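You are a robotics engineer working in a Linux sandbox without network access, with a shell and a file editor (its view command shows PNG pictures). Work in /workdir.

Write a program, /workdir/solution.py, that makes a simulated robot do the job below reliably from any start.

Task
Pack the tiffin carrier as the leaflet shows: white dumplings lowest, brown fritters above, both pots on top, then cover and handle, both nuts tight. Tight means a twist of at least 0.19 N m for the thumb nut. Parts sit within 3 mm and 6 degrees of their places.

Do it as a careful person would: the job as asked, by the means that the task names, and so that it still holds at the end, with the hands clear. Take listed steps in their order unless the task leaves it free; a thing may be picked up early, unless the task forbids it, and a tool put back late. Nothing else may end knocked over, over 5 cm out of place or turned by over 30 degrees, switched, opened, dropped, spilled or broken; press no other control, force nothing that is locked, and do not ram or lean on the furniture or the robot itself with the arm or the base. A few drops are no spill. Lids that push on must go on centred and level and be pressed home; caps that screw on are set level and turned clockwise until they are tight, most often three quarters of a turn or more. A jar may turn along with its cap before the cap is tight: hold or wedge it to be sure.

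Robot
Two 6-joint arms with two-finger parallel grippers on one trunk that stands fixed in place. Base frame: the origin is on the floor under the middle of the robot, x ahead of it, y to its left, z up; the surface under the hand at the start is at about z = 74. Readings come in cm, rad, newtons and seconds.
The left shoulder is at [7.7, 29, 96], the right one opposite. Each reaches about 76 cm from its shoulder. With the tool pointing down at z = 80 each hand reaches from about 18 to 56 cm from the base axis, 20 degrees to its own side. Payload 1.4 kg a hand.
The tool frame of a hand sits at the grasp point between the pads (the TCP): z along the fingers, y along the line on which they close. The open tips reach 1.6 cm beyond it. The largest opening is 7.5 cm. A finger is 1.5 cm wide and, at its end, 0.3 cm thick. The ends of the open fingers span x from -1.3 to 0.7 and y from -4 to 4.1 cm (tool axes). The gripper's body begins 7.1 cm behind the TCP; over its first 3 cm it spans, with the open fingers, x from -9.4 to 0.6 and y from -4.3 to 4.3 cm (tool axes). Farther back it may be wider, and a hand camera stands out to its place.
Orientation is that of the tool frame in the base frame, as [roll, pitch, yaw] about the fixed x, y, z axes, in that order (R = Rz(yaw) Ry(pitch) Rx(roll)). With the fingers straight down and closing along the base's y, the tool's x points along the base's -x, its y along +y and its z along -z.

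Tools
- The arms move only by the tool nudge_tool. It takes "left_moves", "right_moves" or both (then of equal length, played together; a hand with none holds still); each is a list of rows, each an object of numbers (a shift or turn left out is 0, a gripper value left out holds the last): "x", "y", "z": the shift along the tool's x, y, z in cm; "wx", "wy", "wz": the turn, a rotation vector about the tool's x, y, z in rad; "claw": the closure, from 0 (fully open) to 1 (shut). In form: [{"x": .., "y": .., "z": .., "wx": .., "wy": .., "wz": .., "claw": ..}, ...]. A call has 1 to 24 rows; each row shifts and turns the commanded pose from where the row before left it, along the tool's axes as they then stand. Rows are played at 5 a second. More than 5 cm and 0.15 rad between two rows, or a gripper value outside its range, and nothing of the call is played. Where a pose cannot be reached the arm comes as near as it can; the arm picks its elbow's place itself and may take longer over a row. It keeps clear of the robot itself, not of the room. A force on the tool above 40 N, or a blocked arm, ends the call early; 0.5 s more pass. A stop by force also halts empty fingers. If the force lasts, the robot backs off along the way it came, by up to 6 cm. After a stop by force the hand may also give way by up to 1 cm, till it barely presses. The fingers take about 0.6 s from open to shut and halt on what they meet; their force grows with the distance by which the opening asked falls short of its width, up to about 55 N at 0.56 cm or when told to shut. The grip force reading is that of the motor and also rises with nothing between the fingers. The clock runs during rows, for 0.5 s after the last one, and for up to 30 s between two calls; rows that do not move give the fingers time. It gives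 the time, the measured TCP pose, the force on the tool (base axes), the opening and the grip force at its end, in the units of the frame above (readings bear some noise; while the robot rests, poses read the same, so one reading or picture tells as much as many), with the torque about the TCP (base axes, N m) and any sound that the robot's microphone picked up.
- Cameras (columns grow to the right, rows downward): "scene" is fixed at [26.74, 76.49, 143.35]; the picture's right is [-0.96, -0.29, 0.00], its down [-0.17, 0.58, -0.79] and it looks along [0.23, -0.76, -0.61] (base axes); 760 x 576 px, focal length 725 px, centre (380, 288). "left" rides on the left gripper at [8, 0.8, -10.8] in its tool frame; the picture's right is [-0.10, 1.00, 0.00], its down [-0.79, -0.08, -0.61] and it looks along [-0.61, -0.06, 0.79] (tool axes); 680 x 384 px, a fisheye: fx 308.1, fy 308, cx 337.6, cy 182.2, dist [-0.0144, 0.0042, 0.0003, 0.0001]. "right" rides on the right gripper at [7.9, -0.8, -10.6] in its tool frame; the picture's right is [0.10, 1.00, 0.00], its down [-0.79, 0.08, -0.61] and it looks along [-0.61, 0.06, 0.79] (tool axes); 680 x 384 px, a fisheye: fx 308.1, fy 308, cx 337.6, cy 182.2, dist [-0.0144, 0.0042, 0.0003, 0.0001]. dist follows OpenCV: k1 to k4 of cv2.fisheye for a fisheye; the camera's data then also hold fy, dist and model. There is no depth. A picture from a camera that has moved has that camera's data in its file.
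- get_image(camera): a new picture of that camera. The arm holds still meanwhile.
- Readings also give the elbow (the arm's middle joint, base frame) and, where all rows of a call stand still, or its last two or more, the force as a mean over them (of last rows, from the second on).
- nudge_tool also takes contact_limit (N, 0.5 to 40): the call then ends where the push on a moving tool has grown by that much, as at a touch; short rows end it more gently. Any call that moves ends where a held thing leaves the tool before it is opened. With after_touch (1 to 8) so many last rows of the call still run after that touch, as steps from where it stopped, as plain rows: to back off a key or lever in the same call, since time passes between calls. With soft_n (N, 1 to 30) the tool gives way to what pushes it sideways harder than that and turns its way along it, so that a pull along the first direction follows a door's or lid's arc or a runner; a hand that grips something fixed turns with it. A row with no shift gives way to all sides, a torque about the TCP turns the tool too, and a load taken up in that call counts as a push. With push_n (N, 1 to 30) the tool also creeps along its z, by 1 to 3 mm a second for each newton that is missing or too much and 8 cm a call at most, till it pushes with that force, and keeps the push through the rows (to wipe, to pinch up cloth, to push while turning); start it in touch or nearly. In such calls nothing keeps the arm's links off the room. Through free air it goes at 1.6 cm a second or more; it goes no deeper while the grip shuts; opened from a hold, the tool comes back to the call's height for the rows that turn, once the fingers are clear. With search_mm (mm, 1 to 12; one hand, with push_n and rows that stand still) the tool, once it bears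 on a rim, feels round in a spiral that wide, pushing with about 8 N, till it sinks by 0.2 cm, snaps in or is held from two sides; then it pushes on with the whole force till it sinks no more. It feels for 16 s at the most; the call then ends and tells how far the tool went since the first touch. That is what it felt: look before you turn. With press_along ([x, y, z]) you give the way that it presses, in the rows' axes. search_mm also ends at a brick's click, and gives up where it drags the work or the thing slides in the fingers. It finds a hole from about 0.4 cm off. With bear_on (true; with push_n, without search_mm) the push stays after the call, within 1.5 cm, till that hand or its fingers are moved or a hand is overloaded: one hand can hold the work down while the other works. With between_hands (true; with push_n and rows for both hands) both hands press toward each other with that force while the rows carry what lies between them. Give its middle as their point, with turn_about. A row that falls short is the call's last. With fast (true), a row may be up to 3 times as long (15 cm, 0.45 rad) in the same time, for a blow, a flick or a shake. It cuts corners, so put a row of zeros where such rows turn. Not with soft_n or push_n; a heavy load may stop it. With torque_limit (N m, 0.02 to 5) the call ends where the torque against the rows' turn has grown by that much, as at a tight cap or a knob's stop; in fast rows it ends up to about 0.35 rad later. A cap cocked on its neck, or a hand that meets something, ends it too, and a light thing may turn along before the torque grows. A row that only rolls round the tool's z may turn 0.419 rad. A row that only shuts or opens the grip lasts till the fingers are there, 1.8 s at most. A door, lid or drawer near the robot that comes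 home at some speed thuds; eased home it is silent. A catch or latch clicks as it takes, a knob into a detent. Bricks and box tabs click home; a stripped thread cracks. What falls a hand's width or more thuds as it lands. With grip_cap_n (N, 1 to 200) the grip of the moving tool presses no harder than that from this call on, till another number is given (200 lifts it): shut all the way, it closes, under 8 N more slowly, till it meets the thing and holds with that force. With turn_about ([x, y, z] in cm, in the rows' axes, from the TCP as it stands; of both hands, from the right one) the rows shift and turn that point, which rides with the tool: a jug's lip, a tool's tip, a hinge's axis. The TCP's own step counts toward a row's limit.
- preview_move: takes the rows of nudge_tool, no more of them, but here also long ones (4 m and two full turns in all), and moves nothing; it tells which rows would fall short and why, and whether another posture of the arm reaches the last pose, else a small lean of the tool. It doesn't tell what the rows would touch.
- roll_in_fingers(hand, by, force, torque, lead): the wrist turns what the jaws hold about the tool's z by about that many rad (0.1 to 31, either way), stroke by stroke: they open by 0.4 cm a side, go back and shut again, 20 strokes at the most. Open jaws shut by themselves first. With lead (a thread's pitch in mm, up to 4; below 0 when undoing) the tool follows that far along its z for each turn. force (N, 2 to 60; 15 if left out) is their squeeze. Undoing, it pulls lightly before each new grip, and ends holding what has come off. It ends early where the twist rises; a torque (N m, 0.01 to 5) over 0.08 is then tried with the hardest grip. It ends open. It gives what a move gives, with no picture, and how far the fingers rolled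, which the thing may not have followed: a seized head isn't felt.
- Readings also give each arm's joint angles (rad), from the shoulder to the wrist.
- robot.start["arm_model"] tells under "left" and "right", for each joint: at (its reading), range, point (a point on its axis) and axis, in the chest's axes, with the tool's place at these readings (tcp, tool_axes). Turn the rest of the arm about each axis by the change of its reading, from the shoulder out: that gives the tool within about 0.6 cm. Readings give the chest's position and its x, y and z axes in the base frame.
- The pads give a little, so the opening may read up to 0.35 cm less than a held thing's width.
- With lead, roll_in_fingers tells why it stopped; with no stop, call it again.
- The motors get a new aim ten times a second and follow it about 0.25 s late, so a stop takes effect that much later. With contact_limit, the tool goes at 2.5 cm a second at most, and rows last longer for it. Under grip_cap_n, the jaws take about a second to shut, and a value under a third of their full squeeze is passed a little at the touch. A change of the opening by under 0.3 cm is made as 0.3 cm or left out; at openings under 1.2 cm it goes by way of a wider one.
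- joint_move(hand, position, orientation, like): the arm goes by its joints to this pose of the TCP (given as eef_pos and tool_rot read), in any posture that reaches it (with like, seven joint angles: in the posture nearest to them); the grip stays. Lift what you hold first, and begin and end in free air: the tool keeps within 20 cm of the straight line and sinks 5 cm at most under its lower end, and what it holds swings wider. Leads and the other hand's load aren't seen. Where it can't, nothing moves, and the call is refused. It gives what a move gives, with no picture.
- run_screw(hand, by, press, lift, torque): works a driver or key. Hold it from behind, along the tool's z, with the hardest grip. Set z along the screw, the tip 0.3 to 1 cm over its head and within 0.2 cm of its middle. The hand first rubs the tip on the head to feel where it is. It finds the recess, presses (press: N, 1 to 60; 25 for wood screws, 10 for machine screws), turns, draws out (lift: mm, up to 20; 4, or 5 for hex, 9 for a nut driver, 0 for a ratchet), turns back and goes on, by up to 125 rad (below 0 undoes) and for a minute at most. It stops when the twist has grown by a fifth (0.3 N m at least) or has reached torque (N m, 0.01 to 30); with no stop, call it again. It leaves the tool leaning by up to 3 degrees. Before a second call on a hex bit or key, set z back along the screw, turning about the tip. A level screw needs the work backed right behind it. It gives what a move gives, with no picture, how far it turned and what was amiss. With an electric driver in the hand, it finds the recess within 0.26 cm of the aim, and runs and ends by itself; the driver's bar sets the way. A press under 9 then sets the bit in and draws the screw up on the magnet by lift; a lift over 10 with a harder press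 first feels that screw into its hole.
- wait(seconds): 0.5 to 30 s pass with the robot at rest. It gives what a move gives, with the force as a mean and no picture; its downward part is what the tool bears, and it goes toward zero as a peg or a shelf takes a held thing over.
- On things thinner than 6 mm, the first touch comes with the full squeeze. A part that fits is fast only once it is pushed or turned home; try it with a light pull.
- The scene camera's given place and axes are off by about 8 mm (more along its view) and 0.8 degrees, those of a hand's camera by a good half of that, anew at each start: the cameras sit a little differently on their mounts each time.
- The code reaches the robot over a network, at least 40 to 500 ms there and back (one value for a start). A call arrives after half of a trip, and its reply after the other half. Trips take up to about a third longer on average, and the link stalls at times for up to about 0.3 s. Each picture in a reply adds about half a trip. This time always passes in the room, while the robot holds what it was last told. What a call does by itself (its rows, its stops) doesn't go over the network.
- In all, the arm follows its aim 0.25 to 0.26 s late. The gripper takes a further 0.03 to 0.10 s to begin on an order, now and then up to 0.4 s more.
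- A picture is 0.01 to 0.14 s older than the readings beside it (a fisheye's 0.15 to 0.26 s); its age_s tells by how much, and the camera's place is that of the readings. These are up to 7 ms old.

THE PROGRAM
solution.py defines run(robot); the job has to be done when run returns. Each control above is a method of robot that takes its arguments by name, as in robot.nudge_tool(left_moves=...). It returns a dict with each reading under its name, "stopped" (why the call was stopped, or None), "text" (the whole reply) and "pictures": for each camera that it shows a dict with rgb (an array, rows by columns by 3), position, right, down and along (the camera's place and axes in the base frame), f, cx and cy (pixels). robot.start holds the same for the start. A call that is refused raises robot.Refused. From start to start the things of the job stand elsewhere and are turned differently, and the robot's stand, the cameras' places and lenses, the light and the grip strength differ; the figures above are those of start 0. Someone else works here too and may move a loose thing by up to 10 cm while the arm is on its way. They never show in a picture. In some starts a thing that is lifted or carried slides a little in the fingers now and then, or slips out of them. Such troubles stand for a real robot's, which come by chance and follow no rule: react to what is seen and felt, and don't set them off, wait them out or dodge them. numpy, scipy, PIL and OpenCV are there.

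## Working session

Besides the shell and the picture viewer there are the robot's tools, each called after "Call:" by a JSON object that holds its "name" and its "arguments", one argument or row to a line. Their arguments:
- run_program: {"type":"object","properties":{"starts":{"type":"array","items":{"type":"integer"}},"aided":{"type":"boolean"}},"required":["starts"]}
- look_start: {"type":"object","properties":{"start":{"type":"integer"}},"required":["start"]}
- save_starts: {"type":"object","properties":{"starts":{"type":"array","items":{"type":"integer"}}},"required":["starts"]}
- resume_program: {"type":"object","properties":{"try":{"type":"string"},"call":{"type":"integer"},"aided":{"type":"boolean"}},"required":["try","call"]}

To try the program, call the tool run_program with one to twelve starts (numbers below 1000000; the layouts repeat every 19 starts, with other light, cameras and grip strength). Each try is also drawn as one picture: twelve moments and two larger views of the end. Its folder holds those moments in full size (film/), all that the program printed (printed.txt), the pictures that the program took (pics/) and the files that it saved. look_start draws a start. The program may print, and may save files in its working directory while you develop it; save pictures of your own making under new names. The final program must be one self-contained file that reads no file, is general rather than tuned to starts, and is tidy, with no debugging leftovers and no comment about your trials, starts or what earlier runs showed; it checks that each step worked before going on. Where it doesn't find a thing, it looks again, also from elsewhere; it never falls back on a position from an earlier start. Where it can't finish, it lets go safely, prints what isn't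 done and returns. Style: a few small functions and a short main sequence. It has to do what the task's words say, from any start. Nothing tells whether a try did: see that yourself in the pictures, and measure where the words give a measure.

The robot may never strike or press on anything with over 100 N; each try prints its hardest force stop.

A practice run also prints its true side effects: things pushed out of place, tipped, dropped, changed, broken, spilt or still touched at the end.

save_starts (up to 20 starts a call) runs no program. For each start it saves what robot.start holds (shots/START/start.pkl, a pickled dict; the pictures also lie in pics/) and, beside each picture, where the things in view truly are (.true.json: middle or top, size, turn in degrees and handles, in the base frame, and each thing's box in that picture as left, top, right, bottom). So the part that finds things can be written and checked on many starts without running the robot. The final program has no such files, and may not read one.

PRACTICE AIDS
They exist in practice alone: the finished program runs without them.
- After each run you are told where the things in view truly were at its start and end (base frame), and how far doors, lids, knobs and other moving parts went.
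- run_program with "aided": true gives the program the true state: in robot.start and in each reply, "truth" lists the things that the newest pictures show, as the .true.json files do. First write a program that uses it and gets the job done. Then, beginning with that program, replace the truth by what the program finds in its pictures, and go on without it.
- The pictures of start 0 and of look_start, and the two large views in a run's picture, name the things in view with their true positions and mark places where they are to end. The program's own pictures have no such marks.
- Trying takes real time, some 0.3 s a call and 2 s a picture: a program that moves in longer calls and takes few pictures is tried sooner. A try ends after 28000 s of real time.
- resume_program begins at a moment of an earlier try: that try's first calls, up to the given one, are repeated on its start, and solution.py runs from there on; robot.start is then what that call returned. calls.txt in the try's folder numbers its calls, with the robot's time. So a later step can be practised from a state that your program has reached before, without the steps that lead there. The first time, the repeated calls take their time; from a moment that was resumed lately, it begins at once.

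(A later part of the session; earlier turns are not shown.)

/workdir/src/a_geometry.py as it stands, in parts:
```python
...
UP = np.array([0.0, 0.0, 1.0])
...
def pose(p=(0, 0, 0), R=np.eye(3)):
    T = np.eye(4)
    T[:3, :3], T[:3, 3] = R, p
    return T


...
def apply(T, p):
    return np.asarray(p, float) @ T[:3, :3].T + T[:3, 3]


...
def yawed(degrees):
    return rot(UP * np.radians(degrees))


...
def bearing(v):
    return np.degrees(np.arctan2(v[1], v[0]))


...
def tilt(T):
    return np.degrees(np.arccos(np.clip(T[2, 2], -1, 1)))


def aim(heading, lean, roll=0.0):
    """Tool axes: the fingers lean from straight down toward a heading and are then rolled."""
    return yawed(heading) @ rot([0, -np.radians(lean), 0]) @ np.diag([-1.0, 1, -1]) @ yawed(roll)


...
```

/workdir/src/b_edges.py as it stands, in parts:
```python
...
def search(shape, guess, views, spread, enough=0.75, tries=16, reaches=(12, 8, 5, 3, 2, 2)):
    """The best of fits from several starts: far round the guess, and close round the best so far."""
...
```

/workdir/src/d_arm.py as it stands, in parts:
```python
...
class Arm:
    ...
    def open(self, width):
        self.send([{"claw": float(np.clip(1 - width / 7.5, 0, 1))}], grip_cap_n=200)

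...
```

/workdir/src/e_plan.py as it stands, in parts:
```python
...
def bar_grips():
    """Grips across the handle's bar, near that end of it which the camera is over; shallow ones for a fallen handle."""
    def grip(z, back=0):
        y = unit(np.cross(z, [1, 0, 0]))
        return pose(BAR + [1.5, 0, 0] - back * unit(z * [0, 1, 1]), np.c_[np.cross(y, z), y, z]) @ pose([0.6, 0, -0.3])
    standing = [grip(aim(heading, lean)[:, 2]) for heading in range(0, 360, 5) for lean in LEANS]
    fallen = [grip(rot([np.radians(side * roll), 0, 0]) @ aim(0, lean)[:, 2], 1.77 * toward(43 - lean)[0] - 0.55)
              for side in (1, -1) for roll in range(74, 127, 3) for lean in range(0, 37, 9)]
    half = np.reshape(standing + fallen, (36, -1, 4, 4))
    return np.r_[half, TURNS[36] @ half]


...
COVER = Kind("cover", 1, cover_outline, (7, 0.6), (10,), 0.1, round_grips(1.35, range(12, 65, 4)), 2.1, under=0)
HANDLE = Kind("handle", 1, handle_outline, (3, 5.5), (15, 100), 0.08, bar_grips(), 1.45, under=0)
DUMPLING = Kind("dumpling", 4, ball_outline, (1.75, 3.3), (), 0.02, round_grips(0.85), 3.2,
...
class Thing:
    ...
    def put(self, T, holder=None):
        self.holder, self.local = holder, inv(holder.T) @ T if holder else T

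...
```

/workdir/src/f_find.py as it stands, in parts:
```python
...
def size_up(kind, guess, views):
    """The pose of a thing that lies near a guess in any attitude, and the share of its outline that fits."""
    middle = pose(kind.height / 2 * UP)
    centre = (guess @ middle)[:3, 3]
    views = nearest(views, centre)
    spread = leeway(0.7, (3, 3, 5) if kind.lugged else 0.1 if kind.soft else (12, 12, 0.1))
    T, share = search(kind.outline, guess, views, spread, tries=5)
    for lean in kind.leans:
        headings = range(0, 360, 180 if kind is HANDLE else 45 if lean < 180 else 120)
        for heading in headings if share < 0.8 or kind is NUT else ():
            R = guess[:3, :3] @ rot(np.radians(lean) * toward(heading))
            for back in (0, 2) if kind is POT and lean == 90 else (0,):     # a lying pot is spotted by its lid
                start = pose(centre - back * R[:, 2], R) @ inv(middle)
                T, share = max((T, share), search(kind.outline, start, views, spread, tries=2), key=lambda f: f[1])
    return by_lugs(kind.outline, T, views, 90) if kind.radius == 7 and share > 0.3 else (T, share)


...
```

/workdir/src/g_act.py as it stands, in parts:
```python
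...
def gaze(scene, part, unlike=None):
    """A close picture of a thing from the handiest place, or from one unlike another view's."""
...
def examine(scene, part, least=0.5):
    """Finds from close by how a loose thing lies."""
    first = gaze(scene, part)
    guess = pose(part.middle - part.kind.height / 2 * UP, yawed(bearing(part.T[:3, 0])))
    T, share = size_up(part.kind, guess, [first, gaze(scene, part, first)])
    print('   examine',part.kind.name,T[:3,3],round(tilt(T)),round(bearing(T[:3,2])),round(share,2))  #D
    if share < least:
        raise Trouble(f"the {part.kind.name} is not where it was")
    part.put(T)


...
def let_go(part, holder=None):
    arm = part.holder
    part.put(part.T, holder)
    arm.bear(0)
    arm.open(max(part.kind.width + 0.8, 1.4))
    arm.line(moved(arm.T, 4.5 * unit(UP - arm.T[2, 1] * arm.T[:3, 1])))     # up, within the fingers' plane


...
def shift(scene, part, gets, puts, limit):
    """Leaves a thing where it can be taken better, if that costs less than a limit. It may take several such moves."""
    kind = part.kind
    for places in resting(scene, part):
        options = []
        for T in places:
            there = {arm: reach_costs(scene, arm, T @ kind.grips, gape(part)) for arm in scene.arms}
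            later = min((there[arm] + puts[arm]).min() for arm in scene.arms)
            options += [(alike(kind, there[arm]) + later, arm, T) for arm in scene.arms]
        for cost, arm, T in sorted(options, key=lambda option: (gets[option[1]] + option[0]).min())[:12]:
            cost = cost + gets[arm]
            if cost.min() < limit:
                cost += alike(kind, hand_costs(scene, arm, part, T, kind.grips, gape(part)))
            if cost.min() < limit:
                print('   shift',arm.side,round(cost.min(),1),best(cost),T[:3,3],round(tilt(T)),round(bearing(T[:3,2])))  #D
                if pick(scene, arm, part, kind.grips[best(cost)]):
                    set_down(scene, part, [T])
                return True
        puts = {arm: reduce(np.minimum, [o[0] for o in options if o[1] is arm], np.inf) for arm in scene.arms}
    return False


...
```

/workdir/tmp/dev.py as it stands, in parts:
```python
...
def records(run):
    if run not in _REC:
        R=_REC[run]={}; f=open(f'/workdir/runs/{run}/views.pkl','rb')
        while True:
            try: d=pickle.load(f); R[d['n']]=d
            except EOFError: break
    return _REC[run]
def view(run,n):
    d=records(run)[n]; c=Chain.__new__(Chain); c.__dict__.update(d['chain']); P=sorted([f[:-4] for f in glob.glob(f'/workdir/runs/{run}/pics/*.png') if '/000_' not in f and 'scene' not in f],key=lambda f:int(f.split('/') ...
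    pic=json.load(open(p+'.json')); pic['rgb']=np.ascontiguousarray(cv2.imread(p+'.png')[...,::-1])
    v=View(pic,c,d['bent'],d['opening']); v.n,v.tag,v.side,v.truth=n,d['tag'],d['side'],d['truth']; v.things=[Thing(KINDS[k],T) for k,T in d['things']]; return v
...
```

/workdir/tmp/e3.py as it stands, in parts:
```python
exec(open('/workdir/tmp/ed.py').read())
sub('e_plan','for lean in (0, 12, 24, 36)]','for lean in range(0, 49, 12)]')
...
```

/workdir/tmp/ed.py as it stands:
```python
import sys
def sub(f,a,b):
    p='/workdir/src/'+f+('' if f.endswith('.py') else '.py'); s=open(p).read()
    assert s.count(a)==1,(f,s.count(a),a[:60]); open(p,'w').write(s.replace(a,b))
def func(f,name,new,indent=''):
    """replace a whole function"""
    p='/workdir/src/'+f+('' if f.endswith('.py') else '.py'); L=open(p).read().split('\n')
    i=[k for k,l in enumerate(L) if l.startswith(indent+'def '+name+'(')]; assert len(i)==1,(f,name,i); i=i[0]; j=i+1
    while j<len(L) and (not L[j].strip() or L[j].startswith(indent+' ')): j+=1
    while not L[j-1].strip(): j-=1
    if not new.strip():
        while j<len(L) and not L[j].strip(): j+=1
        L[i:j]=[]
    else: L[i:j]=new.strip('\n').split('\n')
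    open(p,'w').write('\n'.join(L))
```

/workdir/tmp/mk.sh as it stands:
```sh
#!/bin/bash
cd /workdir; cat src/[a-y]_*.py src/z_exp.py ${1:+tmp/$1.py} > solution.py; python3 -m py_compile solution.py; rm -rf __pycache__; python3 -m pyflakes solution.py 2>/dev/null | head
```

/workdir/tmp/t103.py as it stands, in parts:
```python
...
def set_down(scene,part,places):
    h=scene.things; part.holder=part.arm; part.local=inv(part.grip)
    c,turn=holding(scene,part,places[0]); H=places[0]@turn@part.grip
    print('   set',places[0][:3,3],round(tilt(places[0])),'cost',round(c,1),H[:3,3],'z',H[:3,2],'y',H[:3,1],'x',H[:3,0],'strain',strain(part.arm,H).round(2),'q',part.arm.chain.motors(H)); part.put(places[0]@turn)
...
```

```bash
cd /workdir && cat > tmp/e4.py <<'E'
exec(open('/workdir/tmp/ed.py').read())
sub('e_plan','@ aim(0, lean)[:, 2], 1.77','@ aim(180, lean)[:, 2], 1.77')
sub('e_plan','for lean in range(0, 37, 9)]','for lean in range(8, 49, 8)]')
sub('g_act','''    arm.open(max(part.kind.width + 0.8, 1.4))
''','''    arm.open(5 if part.fallen else max(part.kind.width + 0.8, 1.4))
''')
sub('g_act','''    guess = pose(part.middle - part.kind.height / 2 * UP, yawed(bearing(part.T[:3, 0])))
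    T, share = size_up(part.kind, guess, [first, gaze(scene, part, first)])
''','''    upright = pose(part.middle - part.kind.height / 2 * UP, yawed(bearing(part.T[:3, 0])))
    T, share = size_up(part.kind, part.T if part.fallen else upright, [first, gaze(scene, part, first)])
''')
sub('f_find','T, share = search(kind.outline, guess, views, spread, tries=5)','T, share = search(kind.outline, guess, views, spread, tries=10 if kind is HANDLE else 5)')
sub('e_plan','(3, 5.5), (15, 100), 0.08','(3, 5.5), (12, 24, 100), 0.08')
E
python3 tmp/e4.py; python3 tmp/t103.py 062_start72 | grep -v "^T the handle does" | cut -c1-170
cat > tmp/t105.py <<'E'
exec(open('/workdir/tmp/dev.py').read())
for run in sorted(glob.glob('runs/064_*')):
    run=run[5:]; R=records(run); N=[n for n in sorted(R) if R[n]['tag']=='gaze']
    for a,b in list(zip(N[::2],N[1::2]))[:2]:
        V=[view(run,a),view(run,b)]; h=[t for t in V[0].things if t.kind is HANDLE]
        if not h: continue
        tr=[(t['centre'],t['tilt'],t['yaw']) for t in V[0].truth if t['name'].startswith('carrying')]
        T,share=size_up(HANDLE,h[0].T,V); print(run,a,h[0].middle,round(tilt(h[0].T)),'->',apply(T,2.75*UP),round(tilt(T)),round(bearing(T[:3,0])),round(share,2),tr)
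E
python3 tmp/t105.py
```

```text
[ 50.56 -28.28  75.39] -0.03794278630839293 [ 53.69 -11.02  74.03]
----- [ 50.56 -28.28  75.39] 0 1
  bring handle [ 50.56 -28.28  75.39] right 0.9 [48 21] [inf  1.] [0.1 0.5] meet inf
   pick right [ 48.43 -28.26  80.14] z [ 0.49 -0.19 -0.85] y [-0.    0.98 -0.22] clear 2.79 strain 0.0
0.4
----- [ 50.  -32.   76.8] 0 100
  bring handle [ 50.  -32.   76.8] left inf [0 0] [inf  1.] [1.3 0.5] meet inf
   shift right 4.0 (np.int64(65), np.int64(26)) [46.  11.  75.9] 24 -30
   pick right [ 47.85 -36.79  77.03] z [ 0.64  0.07 -0.76] y [-0.    1.    0.09] clear 0.02 strain 0.0
   set [46.  11.  75.9] 24 cost 1.6 [45.74  8.67 80.6 ] z [ 0.95  0.19 -0.25] y [-0.28  0.16 -0.95] x [ 0.14 -0.97 -0.21] strain 0.4 q [ 1.03  1.04  1.72 -0.79  2.36 -1.0
  bring handle [46.  11.  75.2] right 0.7 [48  0] [0.4 1. ] [0.2 0.5] meet inf
   pick right [44.93  9.11 79.93] z [ 0.51  0.29 -0.81] y [-0.81  0.47 -0.34] clear 2.35 strain 0.01
1.6
----- [ 50.  -32.   76.8] 180 100
  bring handle [ 50.  -32.   76.8] left inf [0 0] [inf  1.] [1.3 0.5] meet inf
   shift right 4.5 (np.int64(33), np.int64(23)) [34.  23.  75.9] 24 150
   pick right [ 47.88 -27.22  76.94] z [ 0.74 -0.06 -0.67] y [ 0.    1.   -0.09] clear 0.02 strain 0.04
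   set [34.  23.  75.9] 24 cost 1.7 [32.05 21.68 80.57] z [-0.18  0.96 -0.22] y [-0.28  0.16  0.95] x [-0.94 -0.23 -0.24] strain 0.48 q [ 0.84  1.15  1.51 -0.71  0.67  1.
  bring handle [34.  23.  75.2] right 0.9 [12 23] [0.2 1. ] [0.3 0.5] meet inf
   pick right [32.95 21.11 79.85] z [ 0.49  0.41 -0.77] y [-0.83  0.48 -0.28] clear 2.44 strain 0.04
1.5
----- [ 55.  -30.   76.8] 60 100
  bring handle [ 55.  -30.   76.8] left inf [0 0] [inf  1.] [1.6 0.5] meet inf
   shift right 4.5 (np.int64(66), np.int64(4)) [46.  11.  75.9] 24 -30
   pick right [ 58.02 -34.23  77.03] z [ 0.3   0.57 -0.77] y [-0.87  0.5   0.03] clear 0.18 strain 0.45
   set [46.  11.  75.9] 24 cost 1.7 [45.72  8.67 80.55] z [ 0.96  0.19 -0.21] y [-0.24  0.14 -0.96] x [ 0.15 -0.97 -0.18] strain 0.49 q [ 1.04  1.08  1.71 -0.86  2.38 -1.
  bring handle [46.  11.  75.2] right 0.7 [48  0] [0.4 1. ] [0.2 0.5] meet inf
   pick right [44.93  9.11 79.93] z [ 0.51  0.29 -0.81] y [-0.81  0.47 -0.34] clear 2.35 strain 0.01
1.7
----- [ 45.  -25.   76.8] 120 100
  bring handle [ 45.  -25.   76.8] left inf [0 0] [inf  1.] [inf 0.5] meet inf
T the handle is out of reach
1.4
----- [ 42.  -10.   76.8] 90 100
  bring handle [ 42.  -10.   76.8] left inf [0 0] [inf  1.] [inf 0.5] meet inf
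T the handle is out of reach
1.5
----- [45.  10.  76.8] -40 100
  bring handle [45.  10.  76.8] left inf [0 0] [1.1 1. ] [2.  0.5] meet inf
   shift left 3.9 (np.int64(65), np.int64(27)) [ 48.  -30.   75.9] 24 -90
   pick left [40.3   7.7  76.94] z [ 0.61 -0.43 -0.67] y [0.64 0.76 0.09] clear 0.34 strain 0.1
   set [ 48.  -30.   75.9] 24 cost 1.7 [ 45.88 -31.03  80.57] z [ 0.74 -0.63 -0.22] y [-0.    0.33 -0.95] x [-0.67 -0.7  -0.24] strain 0.57 q [ 1.    1.4   0.95 -0.54  1.
  bring handle [ 48.  -30.   75.2] right 0.8 [47 27] [inf  1.] [0.1 0.5] meet inf
   pick right [ 45.83 -30.    79.96] z [ 0.46 -0.26 -0.85] y [ 0.    0.95 -0.3 ] clear 2.45 strain 0.01
1.5
----- [ 60.  -30.   76.8] 0 100
  bring handle [ 60.  -30.   76.8] left inf [0 0] [inf  1.] [1.3 0.5] meet inf
   shift right 4.0 (np.int64(65), np.int64(26)) [46.  11.  75.9] 24 -30
   pick right [ 57.85 -34.79  77.03] z [ 0.64  0.07 -0.76] y [-0.    1.    0.09] clear 0.02 strain 0.0
   set [46.  11.  75.9] 24 cost 1.6 [45.74  8.67 80.6 ] z [ 0.95  0.19 -0.25] y [-0.28  0.16 -0.95] x [ 0.14 -0.97 -0.21] strain 0.4 q [ 1.03  1.04  1.72 -0.79  2.36 -1.0
  bring handle [46.  11.  75.2] right 0.7 [48  0] [0.4 1. ] [0.2 0.5] meet inf
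   pick right [44.93  9.11 79.93] z [ 0.51  0.29 -0.81] y [-0.81  0.47 -0.34] clear 2.35 strain 0.01
1.3
064_start1 195 [ 51.55 -29.49  75.94] 97 -> [ 51.62 -29.43  75.95] 97 162 0.56 [([52.0, -29.4, 76.1], 97, -18.0)]
064_start1 241 [ 58.92 -36.27  78.36] 24 -> [ 58.72 -36.29  78.18] 2 117 0.31 [([58.5, -36.6, 78.0], 0, -68.0)]
064_start10 195 [ 59.14 -30.18  75.89] 88 -> [ 59.3  -30.15  75.84] 88 -6 0.61 [([59.2, -30.2, 76.0], 88, -7.0)]
064_start10 265 [ 59.14 -30.17  75.84] 88 -> [ 59.24 -30.13  75.86] 88 -6 0.62 [([59.2, -30.2, 76.0], 88, -7.0)]
064_start16 185 [ 55.36 -30.96  76.67] 101 -> [ 55.71 -30.88  76.17] 100 5 0.68 [([55.5, -31.4, 76.4], 100, 5.0)]
064_start16 251 [ 55.41 -31.02  76.68] 101 -> [ 55.71 -30.95  76.19] 100 5 0.67 [([55.5, -31.4, 76.4], 100, 5.0)]
064_start2 192 [ 46.49 -16.83  76.2 ] 94 -> [ 46.53 -16.72  76.12] 94 -29 0.66 [([46.9, -16.5, 76.3], 94, -29.0)]
064_start2 233 [ 52.06 -26.4   78.63] 24 -> [ 51.   -26.42  77.8 ] 14 64 0.31 [([51.0, -25.7, 78.0], 0, 64.0)]
064_start4 196 [ 48.52 -40.93  76.22] 101 -> [ 48.7  -40.83  76.13] 101 -3 0.61 [([48.2, -41.0, 76.4], 100, -3.0)]
064_start4 239 [ 54.62 -46.94  78.48] 24 -> [ 54.85 -45.4   79.07] 24 31 0.14 [([48.7, -44.3, 78.0], 0, 16.0)]
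064_start8 189 [ 51.7  -31.07  75.89] 87 -> [ 51.97 -31.08  75.7 ] 86 9 0.55 [([53.9, -31.0, 75.8], 86, -171.0)]
064_start8 259 [ 51.75 -31.13  75.77] 85 -> [ 51.99 -31.1   75.66] 86 9 0.51 [([53.9, -31.0, 75.8], 86, -171.0)]
064_start9 194 [ 55.51 -29.55  75.48] 86 -> [ 55.29 -29.29  75.63] 86 1 0.64 [([56.0, -29.7, 75.8], 85, 2.0)]
```

```bash
cd /workdir && cat > tmp/e5.py <<'E'
exec(open('/workdir/tmp/ed.py').read())
sub('e_plan','for lean in range(8, 49, 8)]','for lean in range(-12, 49, 12)]')
sub('g_act','''                    set_down(scene, part, [T])
                return True
''','''                    set_down(scene, part, [T])
                    if part.fallen:
                        part.put(pose(T[:3, 3] - 0.7 * UP, yawed(bearing(T[:3, 0]))))
                return True
''')
E
python3 tmp/e5.py; python3 tmp/t103.py 062_start72 | grep "^T\|---\|shift" | grep -v "does not" | cut -c1-170; bash tmp/mk.sh x34
```

```text
----- [ 50.56 -28.28  75.39] 0 1
----- [ 50.  -32.   76.8] 0 100
   shift right 4.1 (np.int64(65), np.int64(26)) [46.  11.  75.9] 24 -30
----- [ 50.  -32.   76.8] 180 100
   shift right 4.5 (np.int64(33), np.int64(23)) [34.  23.  75.9] 24 150
----- [ 55.  -30.   76.8] 60 100
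   shift right 4.6 (np.int64(65), np.int64(27)) [46.  11.  75.9] 24 -30
----- [ 45.  -25.   76.8] 120 100
T the handle is out of reach
----- [ 42.  -10.   76.8] 90 100
T the handle is out of reach
----- [45.  10.  76.8] -40 100
   shift left 3.9 (np.int64(65), np.int64(27)) [ 48.  -30.   75.9] 24 -90
----- [ 60.  -30.   76.8] 0 100
   shift right 4.1 (np.int64(65), np.int64(26)) [46.  11.  75.9] 24 -30
```

Call:
{"name": "run_program", "arguments": {
  "starts": [4,8,9,10,16,17],
  "aided": true
}}

```text
start 4: the program ran to its end; ended at 424 s after 277 calls; force stops 0; side effects: none; picture: runs/065_start4/film.png
truly, at the start (base frame, cm): tiffin carrier middle [51.9, -15.1, 82.5], turned -83.0 degrees; four-well tier middle [54.8, 19.8, 77.5], turned -10.0 degrees; rice dumpling middle [38.7, -10.0, 76.4], turned -90.0 degrees; rice dumpling middle [38.7, -16.4, 76.4], turned -90.0 degrees; rice dumpling middle [38.7, -22.8, 76.4], turned -90.0 degrees; rice dumpling middle [38.7, -29.2, 76.4], turned -90.0 degrees; four-well tier middle [31.7, 25.3, 77.5], turned -118.0 degrees; unniyappam fritter middle [32.3, -10.0, 76.4], turned -90.0 degrees; unniyappam fritter middle [29.7, -19.9, 76.4], turned -149.0 degrees; unniyappam fritter middle [31.0, -26.6, 76.4], turned 164.0 degrees; unniyappam fritter middle [29.6, -33.6, 76.1], turned 131.0 degrees; two-well tier middle [55.9, -61.8, 77.5], turned -138.0 degrees; chutney pot middle [55.7, 0.2, 77.0], turned 124.0 degrees; chutney pot middle [45.7, 1.3, 77.0], turned -88.0 degrees; carrier cover middle [35.3, -53.7, 76.4], turned -91.0 degrees; carrying handle middle [48.8, -38.9, 78.0], turned -1.0 degrees
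truly, at the end (base frame, cm): tiffin carrier middle [51.9, -15.1, 82.5], turned -83.0 degrees; four-well tier middle [54.8, 19.8, 77.5], turned -10.0 degrees; rice dumpling middle [38.7, -10.0, 76.4], turned -90.0 degrees; rice dumpling middle [38.7, -16.4, 76.4], turned -90.0 degrees; rice dumpling middle [38.7, -22.8, 76.4], turned -90.0 degrees; rice dumpling middle [38.7, -29.2, 76.4], turned -90.0 degrees; four-well tier middle [31.7, 25.3, 77.5], turned -118.0 degrees; unniyappam fritter middle [32.3, -10.0, 76.4], turned -90.0 degrees; unniyappam fritter middle [29.7, -19.9, 76.4], turned -149.0 degrees; unniyappam fritter middle [31.0, -26.6, 76.4], turned 164.0 degrees; unniyappam fritter middle [29.6, -33.6, 76.1], turned 131.0 degrees; two-well tier middle [55.9, -61.8, 77.5], turned -138.0 degrees; chutney pot middle [55.7, 0.2, 77.0], turned 124.0 degrees; chutney pot middle [45.7, 1.3, 77.0], turned -88.0 degrees; carrier cover middle [35.3, -53.7, 76.4], turned -91.0 degrees; carrying handle middle [49.1, -39.8, 78.0], turned 31.0 degrees
1 troubles; The carrier is packed.

start 8: the program ran to its end; ended at 393 s after 268 calls; force stops 0; side effects: none; picture: runs/065_start8/film.png
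truly, at the start (base frame, cm): tiffin carrier middle [66.6, -10.8, 82.5], turned -87.0 degrees; four-well tier middle [73.8, 24.1, 77.4], turned 68.0 degrees; rice dumpling middle [52.4, -2.2, 76.4], turned -159.0 degrees; rice dumpling middle [53.1, -11.9, 76.4], turned -88.0 degrees; rice dumpling middle [53.4, -18.3, 76.4], turned -88.0 degrees; rice dumpling middle [53.7, -24.7, 76.4], turned -88.0 degrees; four-well tier middle [45.6, 29.9, 77.5], turned -101.0 degrees; unniyappam fritter middle [46.4, -5.7, 76.4], turned -88.0 degrees; unniyappam fritter middle [46.7, -12.1, 76.4], turned -88.0 degrees; unniyappam fritter middle [44.3, -20.1, 76.4], turned -173.0 degrees; unniyappam fritter middle [46.0, -27.7, 76.4], turned -134.0 degrees; two-well tier middle [71.1, -55.0, 77.5], turned 22.0 degrees; chutney pot middle [72.3, 7.5, 77.0], turned 80.0 degrees; chutney pot middle [52.4, 13.6, 77.0], turned 37.0 degrees; carrier cover middle [50.4, -52.3, 76.4], turned -86.0 degrees; carrying handle middle [50.9, -37.9, 78.0], turned -178.0 degrees
truly, at the end (base frame, cm): tiffin carrier middle [66.6, -10.8, 82.5], turned -87.0 degrees; four-well tier middle [73.8, 24.1, 77.4], turned 68.0 degrees; rice dumpling middle [52.4, -2.2, 76.4], turned -159.0 degrees; rice dumpling middle [53.1, -11.9, 76.4], turned -88.0 degrees; rice dumpling middle [53.4, -18.3, 76.4], turned -88.0 degrees; rice dumpling middle [53.7, -24.7, 76.4], turned -88.0 degrees; four-well tier middle [45.6, 29.9, 77.5], turned -101.0 degrees; unniyappam fritter middle [46.4, -5.7, 76.4], turned -88.0 degrees; unniyappam fritter middle [46.7, -12.1, 76.4], turned -88.0 degrees; unniyappam fritter middle [44.3, -20.1, 76.4], turned -173.0 degrees; unniyappam fritter middle [46.0,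 -27.7, 76.4], turned -134.0 degrees; two-well tier middle [71.1, -55.0, 77.5], turned 22.0 degrees; chutney pot middle [72.3, 7.5, 77.0], turned 80.0 degrees; chutney pot middle [52.4, 13.6, 77.0], turned 37.0 degrees; carrier cover middle [50.4, -52.3, 76.4], turned -86.0 degrees; carrying handle middle [62.8, -36.9, 78.0], turned -150.0 degrees
1 troubles; The carrier is packed.

start 9: the program ran to its end; ended at 433 s after 275 calls; force stops 0; side effects: none; picture: runs/065_start9/film.png
truly, at the start (base frame, cm): tiffin carrier middle [58.5, -13.5, 82.5], turned -100.0 degrees; four-well tier middle [63.7, 33.1, 77.5], turned -111.0 degrees; rice dumpling middle [43.7, 7.0, 75.7], turned 92.0 degrees; rice dumpling middle [43.6, -5.6, 76.4], turned -119.0 degrees; rice dumpling middle [42.4, -12.7, 76.4], turned -19.0 degrees; rice dumpling middle [45.0, -20.9, 76.4], turned -140.0 degrees; four-well tier middle [40.9, 27.1, 77.5], turned -88.0 degrees; unniyappam fritter middle [35.8, -0.1, 76.4], turned -168.0 degrees; unniyappam fritter middle [34.8, -5.9, 76.4], turned -178.0 degrees; unniyappam fritter middle [36.5, -15.1, 76.4], turned -89.0 degrees; unniyappam fritter middle [36.6, -21.5, 76.4], turned -89.0 degrees; two-well tier middle [59.7, -46.5, 77.5], turned 66.0 degrees; chutney pot middle [64.9, 12.8, 77.0], turned 108.0 degrees; chutney pot middle [52.7, 14.4, 77.0], turned -100.0 degrees; carrier cover middle [36.6, -52.5, 76.4], turned -87.0 degrees; carrying handle middle [56.1, -28.9, 78.0], turned -1.0 degrees
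truly, at the end (base frame, cm): tiffin carrier middle [58.5, -13.5, 82.5], turned -100.0 degrees; four-well tier middle [63.7, 33.1, 77.5], turned -111.0 degrees; rice dumpling middle [43.7, 7.0, 75.7], turned 92.0 degrees; rice dumpling middle [43.6, -5.6, 76.4], turned -119.0 degrees; rice dumpling middle [42.4, -12.7, 76.4], turned -19.0 degrees; rice dumpling middle [45.0, -20.9, 76.4], turned -140.0 degrees; four-well tier middle [40.9, 27.1, 77.5], turned -88.0 degrees; unniyappam fritter middle [35.8, -0.1, 76.4], turned -168.0 degrees; unniyappam fritter middle [34.8, -5.9, 76.4], turned -178.0 degrees; unniyappam fritter middle [36.5, -15.1, 76.4], turned -89.0 degrees; unniyappam fritter middle [36.6, -21.5, 76.4], turned -89.0 degrees; two-well tier middle [59.7, -46.5, 77.5], turned 66.0 degrees; chutney pot middle [64.9, 12.8, 77.0], turned 108.0 degrees; chutney pot middle [52.7, 14.4, 77.0], turned -100.0 degrees; carrier cover middle [36.6, -52.5, 76.4], turned -87.0 degrees; carrying handle middle [47.6, -32.4, 78.0], turned 30.0 degrees
1 troubles; The carrier is packed.

start 10: the program ran to its end; ended at 413 s after 273 calls; force stops 0; side effects: none; picture: runs/065_start10/film.png
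truly, at the start (base frame, cm): tiffin carrier middle [61.5, -9.4, 82.5], turned -95.0 degrees; four-well tier middle [68.9, 32.7, 77.5], turned -86.0 degrees; rice dumpling middle [47.7, 0.9, 76.4], turned 94.0 degrees; rice dumpling middle [48.9, -6.7, 76.4], turned -90.0 degrees; rice dumpling middle [48.9, -13.1, 76.4], turned -90.0 degrees; rice dumpling middle [48.9, -19.5, 76.4], turned -90.0 degrees; four-well tier middle [47.8, 31.7, 77.5], turned 75.0 degrees; unniyappam fritter middle [42.5, -0.3, 76.4], turned -90.0 degrees; unniyappam fritter middle [40.1, -7.4, 76.4], turned -108.0 degrees; unniyappam fritter middle [42.5, -13.1, 76.4], turned -90.0 degrees; unniyappam fritter middle [42.5, -19.5, 76.4], turned -90.0 degrees; two-well tier middle [70.8, -47.8, 77.4], turned 114.0 degrees; chutney pot middle [66.6, 9.5, 77.0], turned 150.0 degrees; chutney pot middle [58.3, 9.7, 77.0], turned 34.0 degrees; carrier cover middle [42.3, -53.4, 76.4], turned 88.0 degrees; carrying handle middle [59.0, -32.4, 78.0], turned 2.0 degrees
truly, at the end (base frame, cm): tiffin carrier middle [61.5, -9.4, 82.5], turned -95.0 degrees; four-well tier middle [68.9, 32.7, 77.5], turned -86.0 degrees; rice dumpling middle [47.7, 0.9, 76.4], turned 94.0 degrees; rice dumpling middle [48.9, -6.7, 76.4], turned -90.0 degrees; rice dumpling middle [48.9, -13.1, 76.4], turned -90.0 degrees; rice dumpling middle [48.9, -19.5, 76.4], turned -90.0 degrees; four-well tier middle [47.8, 31.7, 77.5], turned 75.0 degrees; unniyappam fritter middle [42.5, -0.3, 76.4], turned -90.0 degrees; unniyappam fritter middle [40.1, -7.4, 76.4], turned -108.0 degrees; unniyappam fritter middle [42.5, -13.1, 76.4], turned -90.0 degrees; unniyappam fritter middle [42.5, -19.5, 76.4], turned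 -90.0 degrees; two-well tier middle [70.8, -47.8, 77.4], turned 114.0 degrees; chutney pot middle [66.6, 9.5, 77.0], turned 150.0 degrees; chutney pot middle [58.3, 9.7, 77.0], turned 34.0 degrees; carrier cover middle [42.3, -53.4, 76.4], turned 88.0 degrees; carrying handle middle [53.8, -32.9, 78.0], turned 30.0 degrees
1 troubles; The carrier is packed.

start 16: the program ran to its end; ended at 409 s after 270 calls; force stops 0; side effects: none; picture: runs/065_start16/film.png
truly, at the start (base frame, cm): tiffin carrier middle [57.4, -8.2, 82.5], turned -85.0 degrees; four-well tier middle [63.4, 22.7, 77.5], turned 177.0 degrees; rice dumpling middle [41.7, 1.2, 76.4], turned 96.0 degrees; rice dumpling middle [43.0, -5.1, 76.4], turned -90.0 degrees; rice dumpling middle [42.6, -9.9, 76.4], turned -4.0 degrees; rice dumpling middle [53.1, -20.2, 75.7], turned -75.0 degrees; four-well tier middle [44.1, 25.7, 77.5], turned -89.0 degrees; unniyappam fritter middle [36.6, 1.3, 76.4], turned -90.0 degrees; unniyappam fritter middle [35.7, -7.5, 76.4], turned 151.0 degrees; unniyappam fritter middle [35.4, -13.8, 76.4], turned 102.0 degrees; unniyappam fritter middle [33.7, -19.9, 76.4], turned -104.0 degrees; two-well tier middle [61.6, -50.8, 77.5], turned 128.0 degrees; chutney pot middle [60.8, 8.5, 77.0], turned 78.0 degrees; chutney pot middle [43.1, 9.3, 77.0], turned 97.0 degrees; carrier cover middle [41.9, -47.2, 76.4], turned -87.0 degrees; carrying handle middle [54.3, -31.3, 78.0], turned 3.0 degrees
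truly, at the end (base frame, cm): tiffin carrier middle [57.4, -8.2, 82.5], turned -85.0 degrees; four-well tier middle [63.4, 22.7, 77.5], turned 177.0 degrees; rice dumpling middle [41.7, 1.2, 76.4], turned 96.0 degrees; rice dumpling middle [43.0, -5.1, 76.4], turned -90.0 degrees; rice dumpling middle [42.6, -9.9, 76.4], turned -4.0 degrees; rice dumpling middle [53.1, -20.2, 75.7], turned -75.0 degrees; four-well tier middle [44.1, 25.7, 77.5], turned -89.0 degrees; unniyappam fritter middle [36.6, 1.3, 76.4], turned -90.0 degrees; unniyappam fritter middle [35.7, -7.5, 76.4], turned 151.0 degrees; unniyappam fritter middle [35.4, -13.8, 76.4], turned 102.0 degrees; unniyappam fritter middle [33.7, -19.9, 76.4], turned -104.0 degrees; two-well tier middle [61.6, -50.8, 77.5], turned 128.0 degrees; chutney pot middle [60.8, 8.5, 77.0], turned 78.0 degrees; chutney pot middle [43.1, 9.3, 77.0], turned 97.0 degrees; carrier cover middle [41.9, -47.2, 76.4], turned -87.0 degrees; carrying handle middle [54.8, -32.5, 78.0], turned 30.0 degrees
1 troubles; The carrier is packed.

start 17: the program ran to its end; ended at 445 s after 271 calls; force stops 0; side effects: none; picture: runs/065_start17/film.png
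truly, at the start (base frame, cm): tiffin carrier middle [58.3, -1.8, 82.5], turned -87.0 degrees; four-well tier middle [63.0, 30.9, 77.5], turned -180.0 degrees; rice dumpling middle [45.2, 12.1, 75.6], turned 119.0 degrees; rice dumpling middle [42.7, -3.1, 76.4], turned -96.0 degrees; rice dumpling middle [42.0, -9.5, 76.4], turned -96.0 degrees; rice dumpling middle [40.0, -16.4, 76.4], turned -89.0 degrees; four-well tier middle [38.7, 39.5, 77.5], turned 44.0 degrees; unniyappam fritter middle [37.0, 4.0, 76.4], turned -96.0 degrees; unniyappam fritter middle [36.3, -2.4, 76.4], turned -96.0 degrees; unniyappam fritter middle [33.6, -7.7, 76.4], turned 19.0 degrees; unniyappam fritter middle [34.9, -15.1, 76.4], turned -96.0 degrees; two-well tier middle [60.2, -41.9, 77.5], turned 122.0 degrees; chutney pot middle [61.7, 14.3, 77.0], turned 50.0 degrees; chutney pot middle [52.8, 17.1, 77.0], turned -92.0 degrees; carrier cover middle [39.2, -40.3, 76.4], turned -91.0 degrees; carrying handle middle [52.8, -25.5, 78.0], turned -1.0 degrees
truly, at the end (base frame, cm): tiffin carrier middle [58.3, -1.8, 82.5], turned -87.0 degrees; four-well tier middle [63.0, 30.9, 77.5], turned -180.0 degrees; rice dumpling middle [45.2, 12.1, 75.6], turned 119.0 degrees; rice dumpling middle [42.7, -3.1, 76.4], turned -96.0 degrees; rice dumpling middle [42.0, -9.5, 76.4], turned -96.0 degrees; rice dumpling middle [40.0, -16.4, 76.4], turned -89.0 degrees; four-well tier middle [38.7, 39.5, 77.5], turned 44.0 degrees; unniyappam fritter middle [37.0, 4.0, 76.4], turned -96.0 degrees; unniyappam fritter middle [36.3, -2.4, 76.4], turned -96.0 degrees; unniyappam fritter middle [33.6, -7.7, 76.4], turned 19.0 degrees; unniyappam fritter middle [34.9, -15.1, 76.4], turned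 -96.0 degrees; two-well tier middle [60.2, -41.9, 77.5], turned 122.0 degrees; chutney pot middle [61.7, 14.3, 77.0], turned 50.0 degrees; chutney pot middle [52.8, 17.1, 77.0], turned -92.0 degrees; carrier cover middle [39.2, -40.3, 76.4], turned -91.0 degrees; carrying handle middle [46.8, -26.3, 78.0], turned 0.0 degrees
1 troubles; The carrier is packed.
```

```bash
cd /workdir && for s in 4 8 9 10 16 17; do echo "=== $s"; sed -n '/^DROP/,$p' runs/065_start$s/out.txt | grep "DROP\|SET\|shift\|examine\|refit\|HELD\|hold" | cut -c1-150 | head -10; done
```

```text
=== 4
DROP [([49.2, -37.4, 76.3], 13.0, 91)]
   examine handle [ 49.09 -34.63  76.25] 91 -77 0.64
   shift right 2.8 (np.int64(65), np.int64(7)) [41.  11.  75.9] 24 0
   refit handle [ 49.14 -34.67  76.25] by [ 0.03  0.01  0.05  0.82  0.07 -0.18] 0.66
snap 220 341.8 check_hold r [ 48.1 -39.9  81.1] 1.47 carrle[49.0,-37.3,79.9]y13t92
   hold handle 1.47 [ 48.9  -34.64  79.87] 92.3 by [-0.07  0.03  0.   -0.13  0.18 -0.24] 0.75
snap 228 361.4 check_hold r [41.7  8.8 84.3] 1.47 carrle[41.4,11.0,82.1]y91t24
   hold handle 1.47 [40.8  10.86 79.4 ] 23.5 by [-0.02 -0.01 -0.   -0.84  0.17  0.27] 0.78
SET [42.17 10.98 78.56] [([40.2, 10.9, 78.0], 91.0, 0)]
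   refit handle [40.79 11.   74.99] by [-0.    0.21 -0.21 -0.74 -0.48  0.52] 0.77
=== 8
DROP [([53.5, -38.7, 76.4], -176.0, 100)]
   examine handle [ 51.42 -36.05  76.84] 100 -86 0.55
   shift right 4.2 (np.int64(65), np.int64(25)) [ 61.  -37.   75.9] 24 -60
   refit handle [ 51.43 -36.12  76.81] by [ 0.   -0.02  0.08  0.82  0.1  -0.07] 0.6
snap 212 328.1 check_hold r [ 49.4 -41.1  80.9] 1.48 carrle[53.5,-38.7,80.0]y-176t100
   hold handle 1.48 [ 51.31 -36.1   80.54] 100.7 by [-0.09  0.04 -0.01 -0.07  0.21 -0.28] 0.71
snap 219 339.9 check_hold r [ 59.4 -38.9  84.3] 1.48 carrle[63.6,-37.9,82.2]y-150t24
   hold handle 1.48 [ 60.95 -37.16  79.56] 24.0 by [-0.06 -0.05  0.01 -0.56  0.24 -0.62] 0.75
SET [ 61.66 -37.91  78.54] [([62.9, -36.6, 78.0], -149.0, 0)]
   refit handle [ 60.94 -36.81  75.06] by [ 0.04  0.19 -0.14 -0.54 -0.24  0.66] 0.79
=== 9
DROP [([57.3, -29.4, 75.8], 5.0, 85)]
   examine handle [ 56.27 -26.28  75.41] 86 -85 0.57
   shift right 3.0 (np.int64(65), np.int64(1)) [ 53.  -32.   75.9] 24 -60
   refit handle [ 56.18 -26.35  75.48] by [-0.09  0.06  0.06 -0.4   0.11 -0.3 ] 0.64
snap 219 361.0 check_hold r [ 54.3 -31.3  80.6] 1.47 carrle[57.2,-29.4,79.2]y5t85
   hold handle 1.47 [ 56.24 -26.31  78.89] 85.7 by [ 0.15  0.    0.    0.34 -0.15  0.24] 0.67
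snap 225 373.0 check_hold r [ 51.2 -33.7  84.5] 1.47 carrle[54.2,-33.2,82.2]y30t24
   hold handle 1.47 [ 52.77 -31.87  79.43] 23.1 by [-0.03  0.    0.03 -1.09 -0.02 -0.24] 0.79
SET [ 53.57 -33.04  78.58] [([53.5, -32.3, 78.0], 30.0, 0)]
   refit handle [ 52.69 -31.95  74.99] by [-0.24  0.19 -0.21 -0.71 -0.22 -0.07] 0.75
=== 10
DROP [([59.4, -33.3, 76.4], 2.0, 100)]
   examine handle [ 59.22 -30.45  76.78] 101 -88 0.67
   shift right 3.9 (np.int64(65), np.int64(25)) [ 60.  -33.   75.9] 24 -60
   refit handle [ 59.32 -30.53  76.7 ] by [ 0.1  -0.06  0.1   0.14 -0.09 -0.1 ] 0.67
snap 219 345.0 check_hold r [ 57.3 -35.4  81.1] 1.48 carrle[59.3,-33.2,80.0]y2t100
   hold handle 1.48 [ 59.11 -30.45  80.48] 100.5 by [-0.14  0.1  -0.01 -0.49 -0.08 -0.71] 0.79
snap 225 356.6 check_hold r [ 58.4 -34.4  84.3] 1.48 carrle[60.5,-33.9,82.2]y31t24
   hold handle 1.48 [ 59.83 -32.93  79.45] 24.0 by [-0.   -0.04  0.   -0.37 -0.04 -0.16] 0.8
SET [ 60.47 -34.07  78.41] [([59.8, -32.9, 78.0], 31.0, 0)]
   refit handle [ 59.71 -32.93  75.01] by [-0.22  0.21 -0.19 -0.46 -0.26  0.8 ] 0.75
=== 16
DROP [([54.4, -32.5, 76.4], 3.0, 100)]
   examine handle [ 54.47 -29.34  76.67] 100 -87 0.69
   shift right 3.9 (np.int64(65), np.int64(25)) [ 60.  -33.   75.9] 24 -60
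   refit handle [ 54.27 -29.45  76.72] by [-0.21  0.07  0.09  1.17 -0.41 -1.06] 0.72
snap 213 339.5 check_hold r [ 52.2 -34.3  80.9] 1.46 carrle[54.3,-32.5,79.8]y3t101
   hold handle 1.46 [ 54.22 -29.36  80.09] 100.4 by [ 0.09 -0.04 -0.01 -0.6   0.51  1.03] 0.81
snap 220 351.3 check_hold r [ 58.2 -34.4  84.5] 1.46 carrle[60.5,-34.4,82.5]y30t24
   hold handle 1.46 [ 59.93 -32.98  79.58] 23.7 by [-0.04 -0.02 -0.   -0.4   0.39 -0.15] 0.75
SET [ 60.47 -34.14  78.31] [([59.6, -33.6, 78.0], 30.0, 0)]
   refit handle [ 59.72 -33.13  74.98] by [-0.3   0.03 -0.22 -0.23 -0.31 -0.24] 0.84
=== 17
DROP [([53.5, -24.1, 76.3], 8.0, 91)]
   examine handle [ 52.33 -21.21  76.14] 92 -82 0.64
   shift right 3.8 (np.int64(65), np.int64(9)) [ 46.  -26.   75.9] 24 -90
   refit handle [ 52.39 -21.19  76.04] by [ 0.07 -0.09 -0.01 -0.24 -0.39  0.26] 0.72
snap 217 372.9 check_hold r [ 51.  -26.3  80.9] 1.46 carrle[53.4,-24.0,79.9]y8t92
   hold handle 1.46 [ 52.18 -21.22  79.87] 91.8 by [-0.22  0.14  0.03  0.09  0.17  0.08] 0.69
snap 223 383.3 check_hold r [ 44.1 -27.   84.3] 1.46 carrle[46.9,-27.2,82.2]y0t24
   hold handle 1.46 [ 45.97 -25.97  79.52] 24.5 by [-0.1  -0.01  0.04 -0.15  0.43 -0.16] 0.79
SET [ 46.01 -27.17  78.52] [([46.7, -26.1, 78.0], 0.0, 0)]
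   refit handle [ 45.93 -26.02  75.01] by [-0.07 -0.02 -0.19 -0.54 -0.32  0.18] 0.82
```

```bash
cd /workdir && cp -r src old/src066 && bash tmp/mk.sh && grep -n "View\b.*ray\|\.ray(" solution.py
```

```text
(no output)
```

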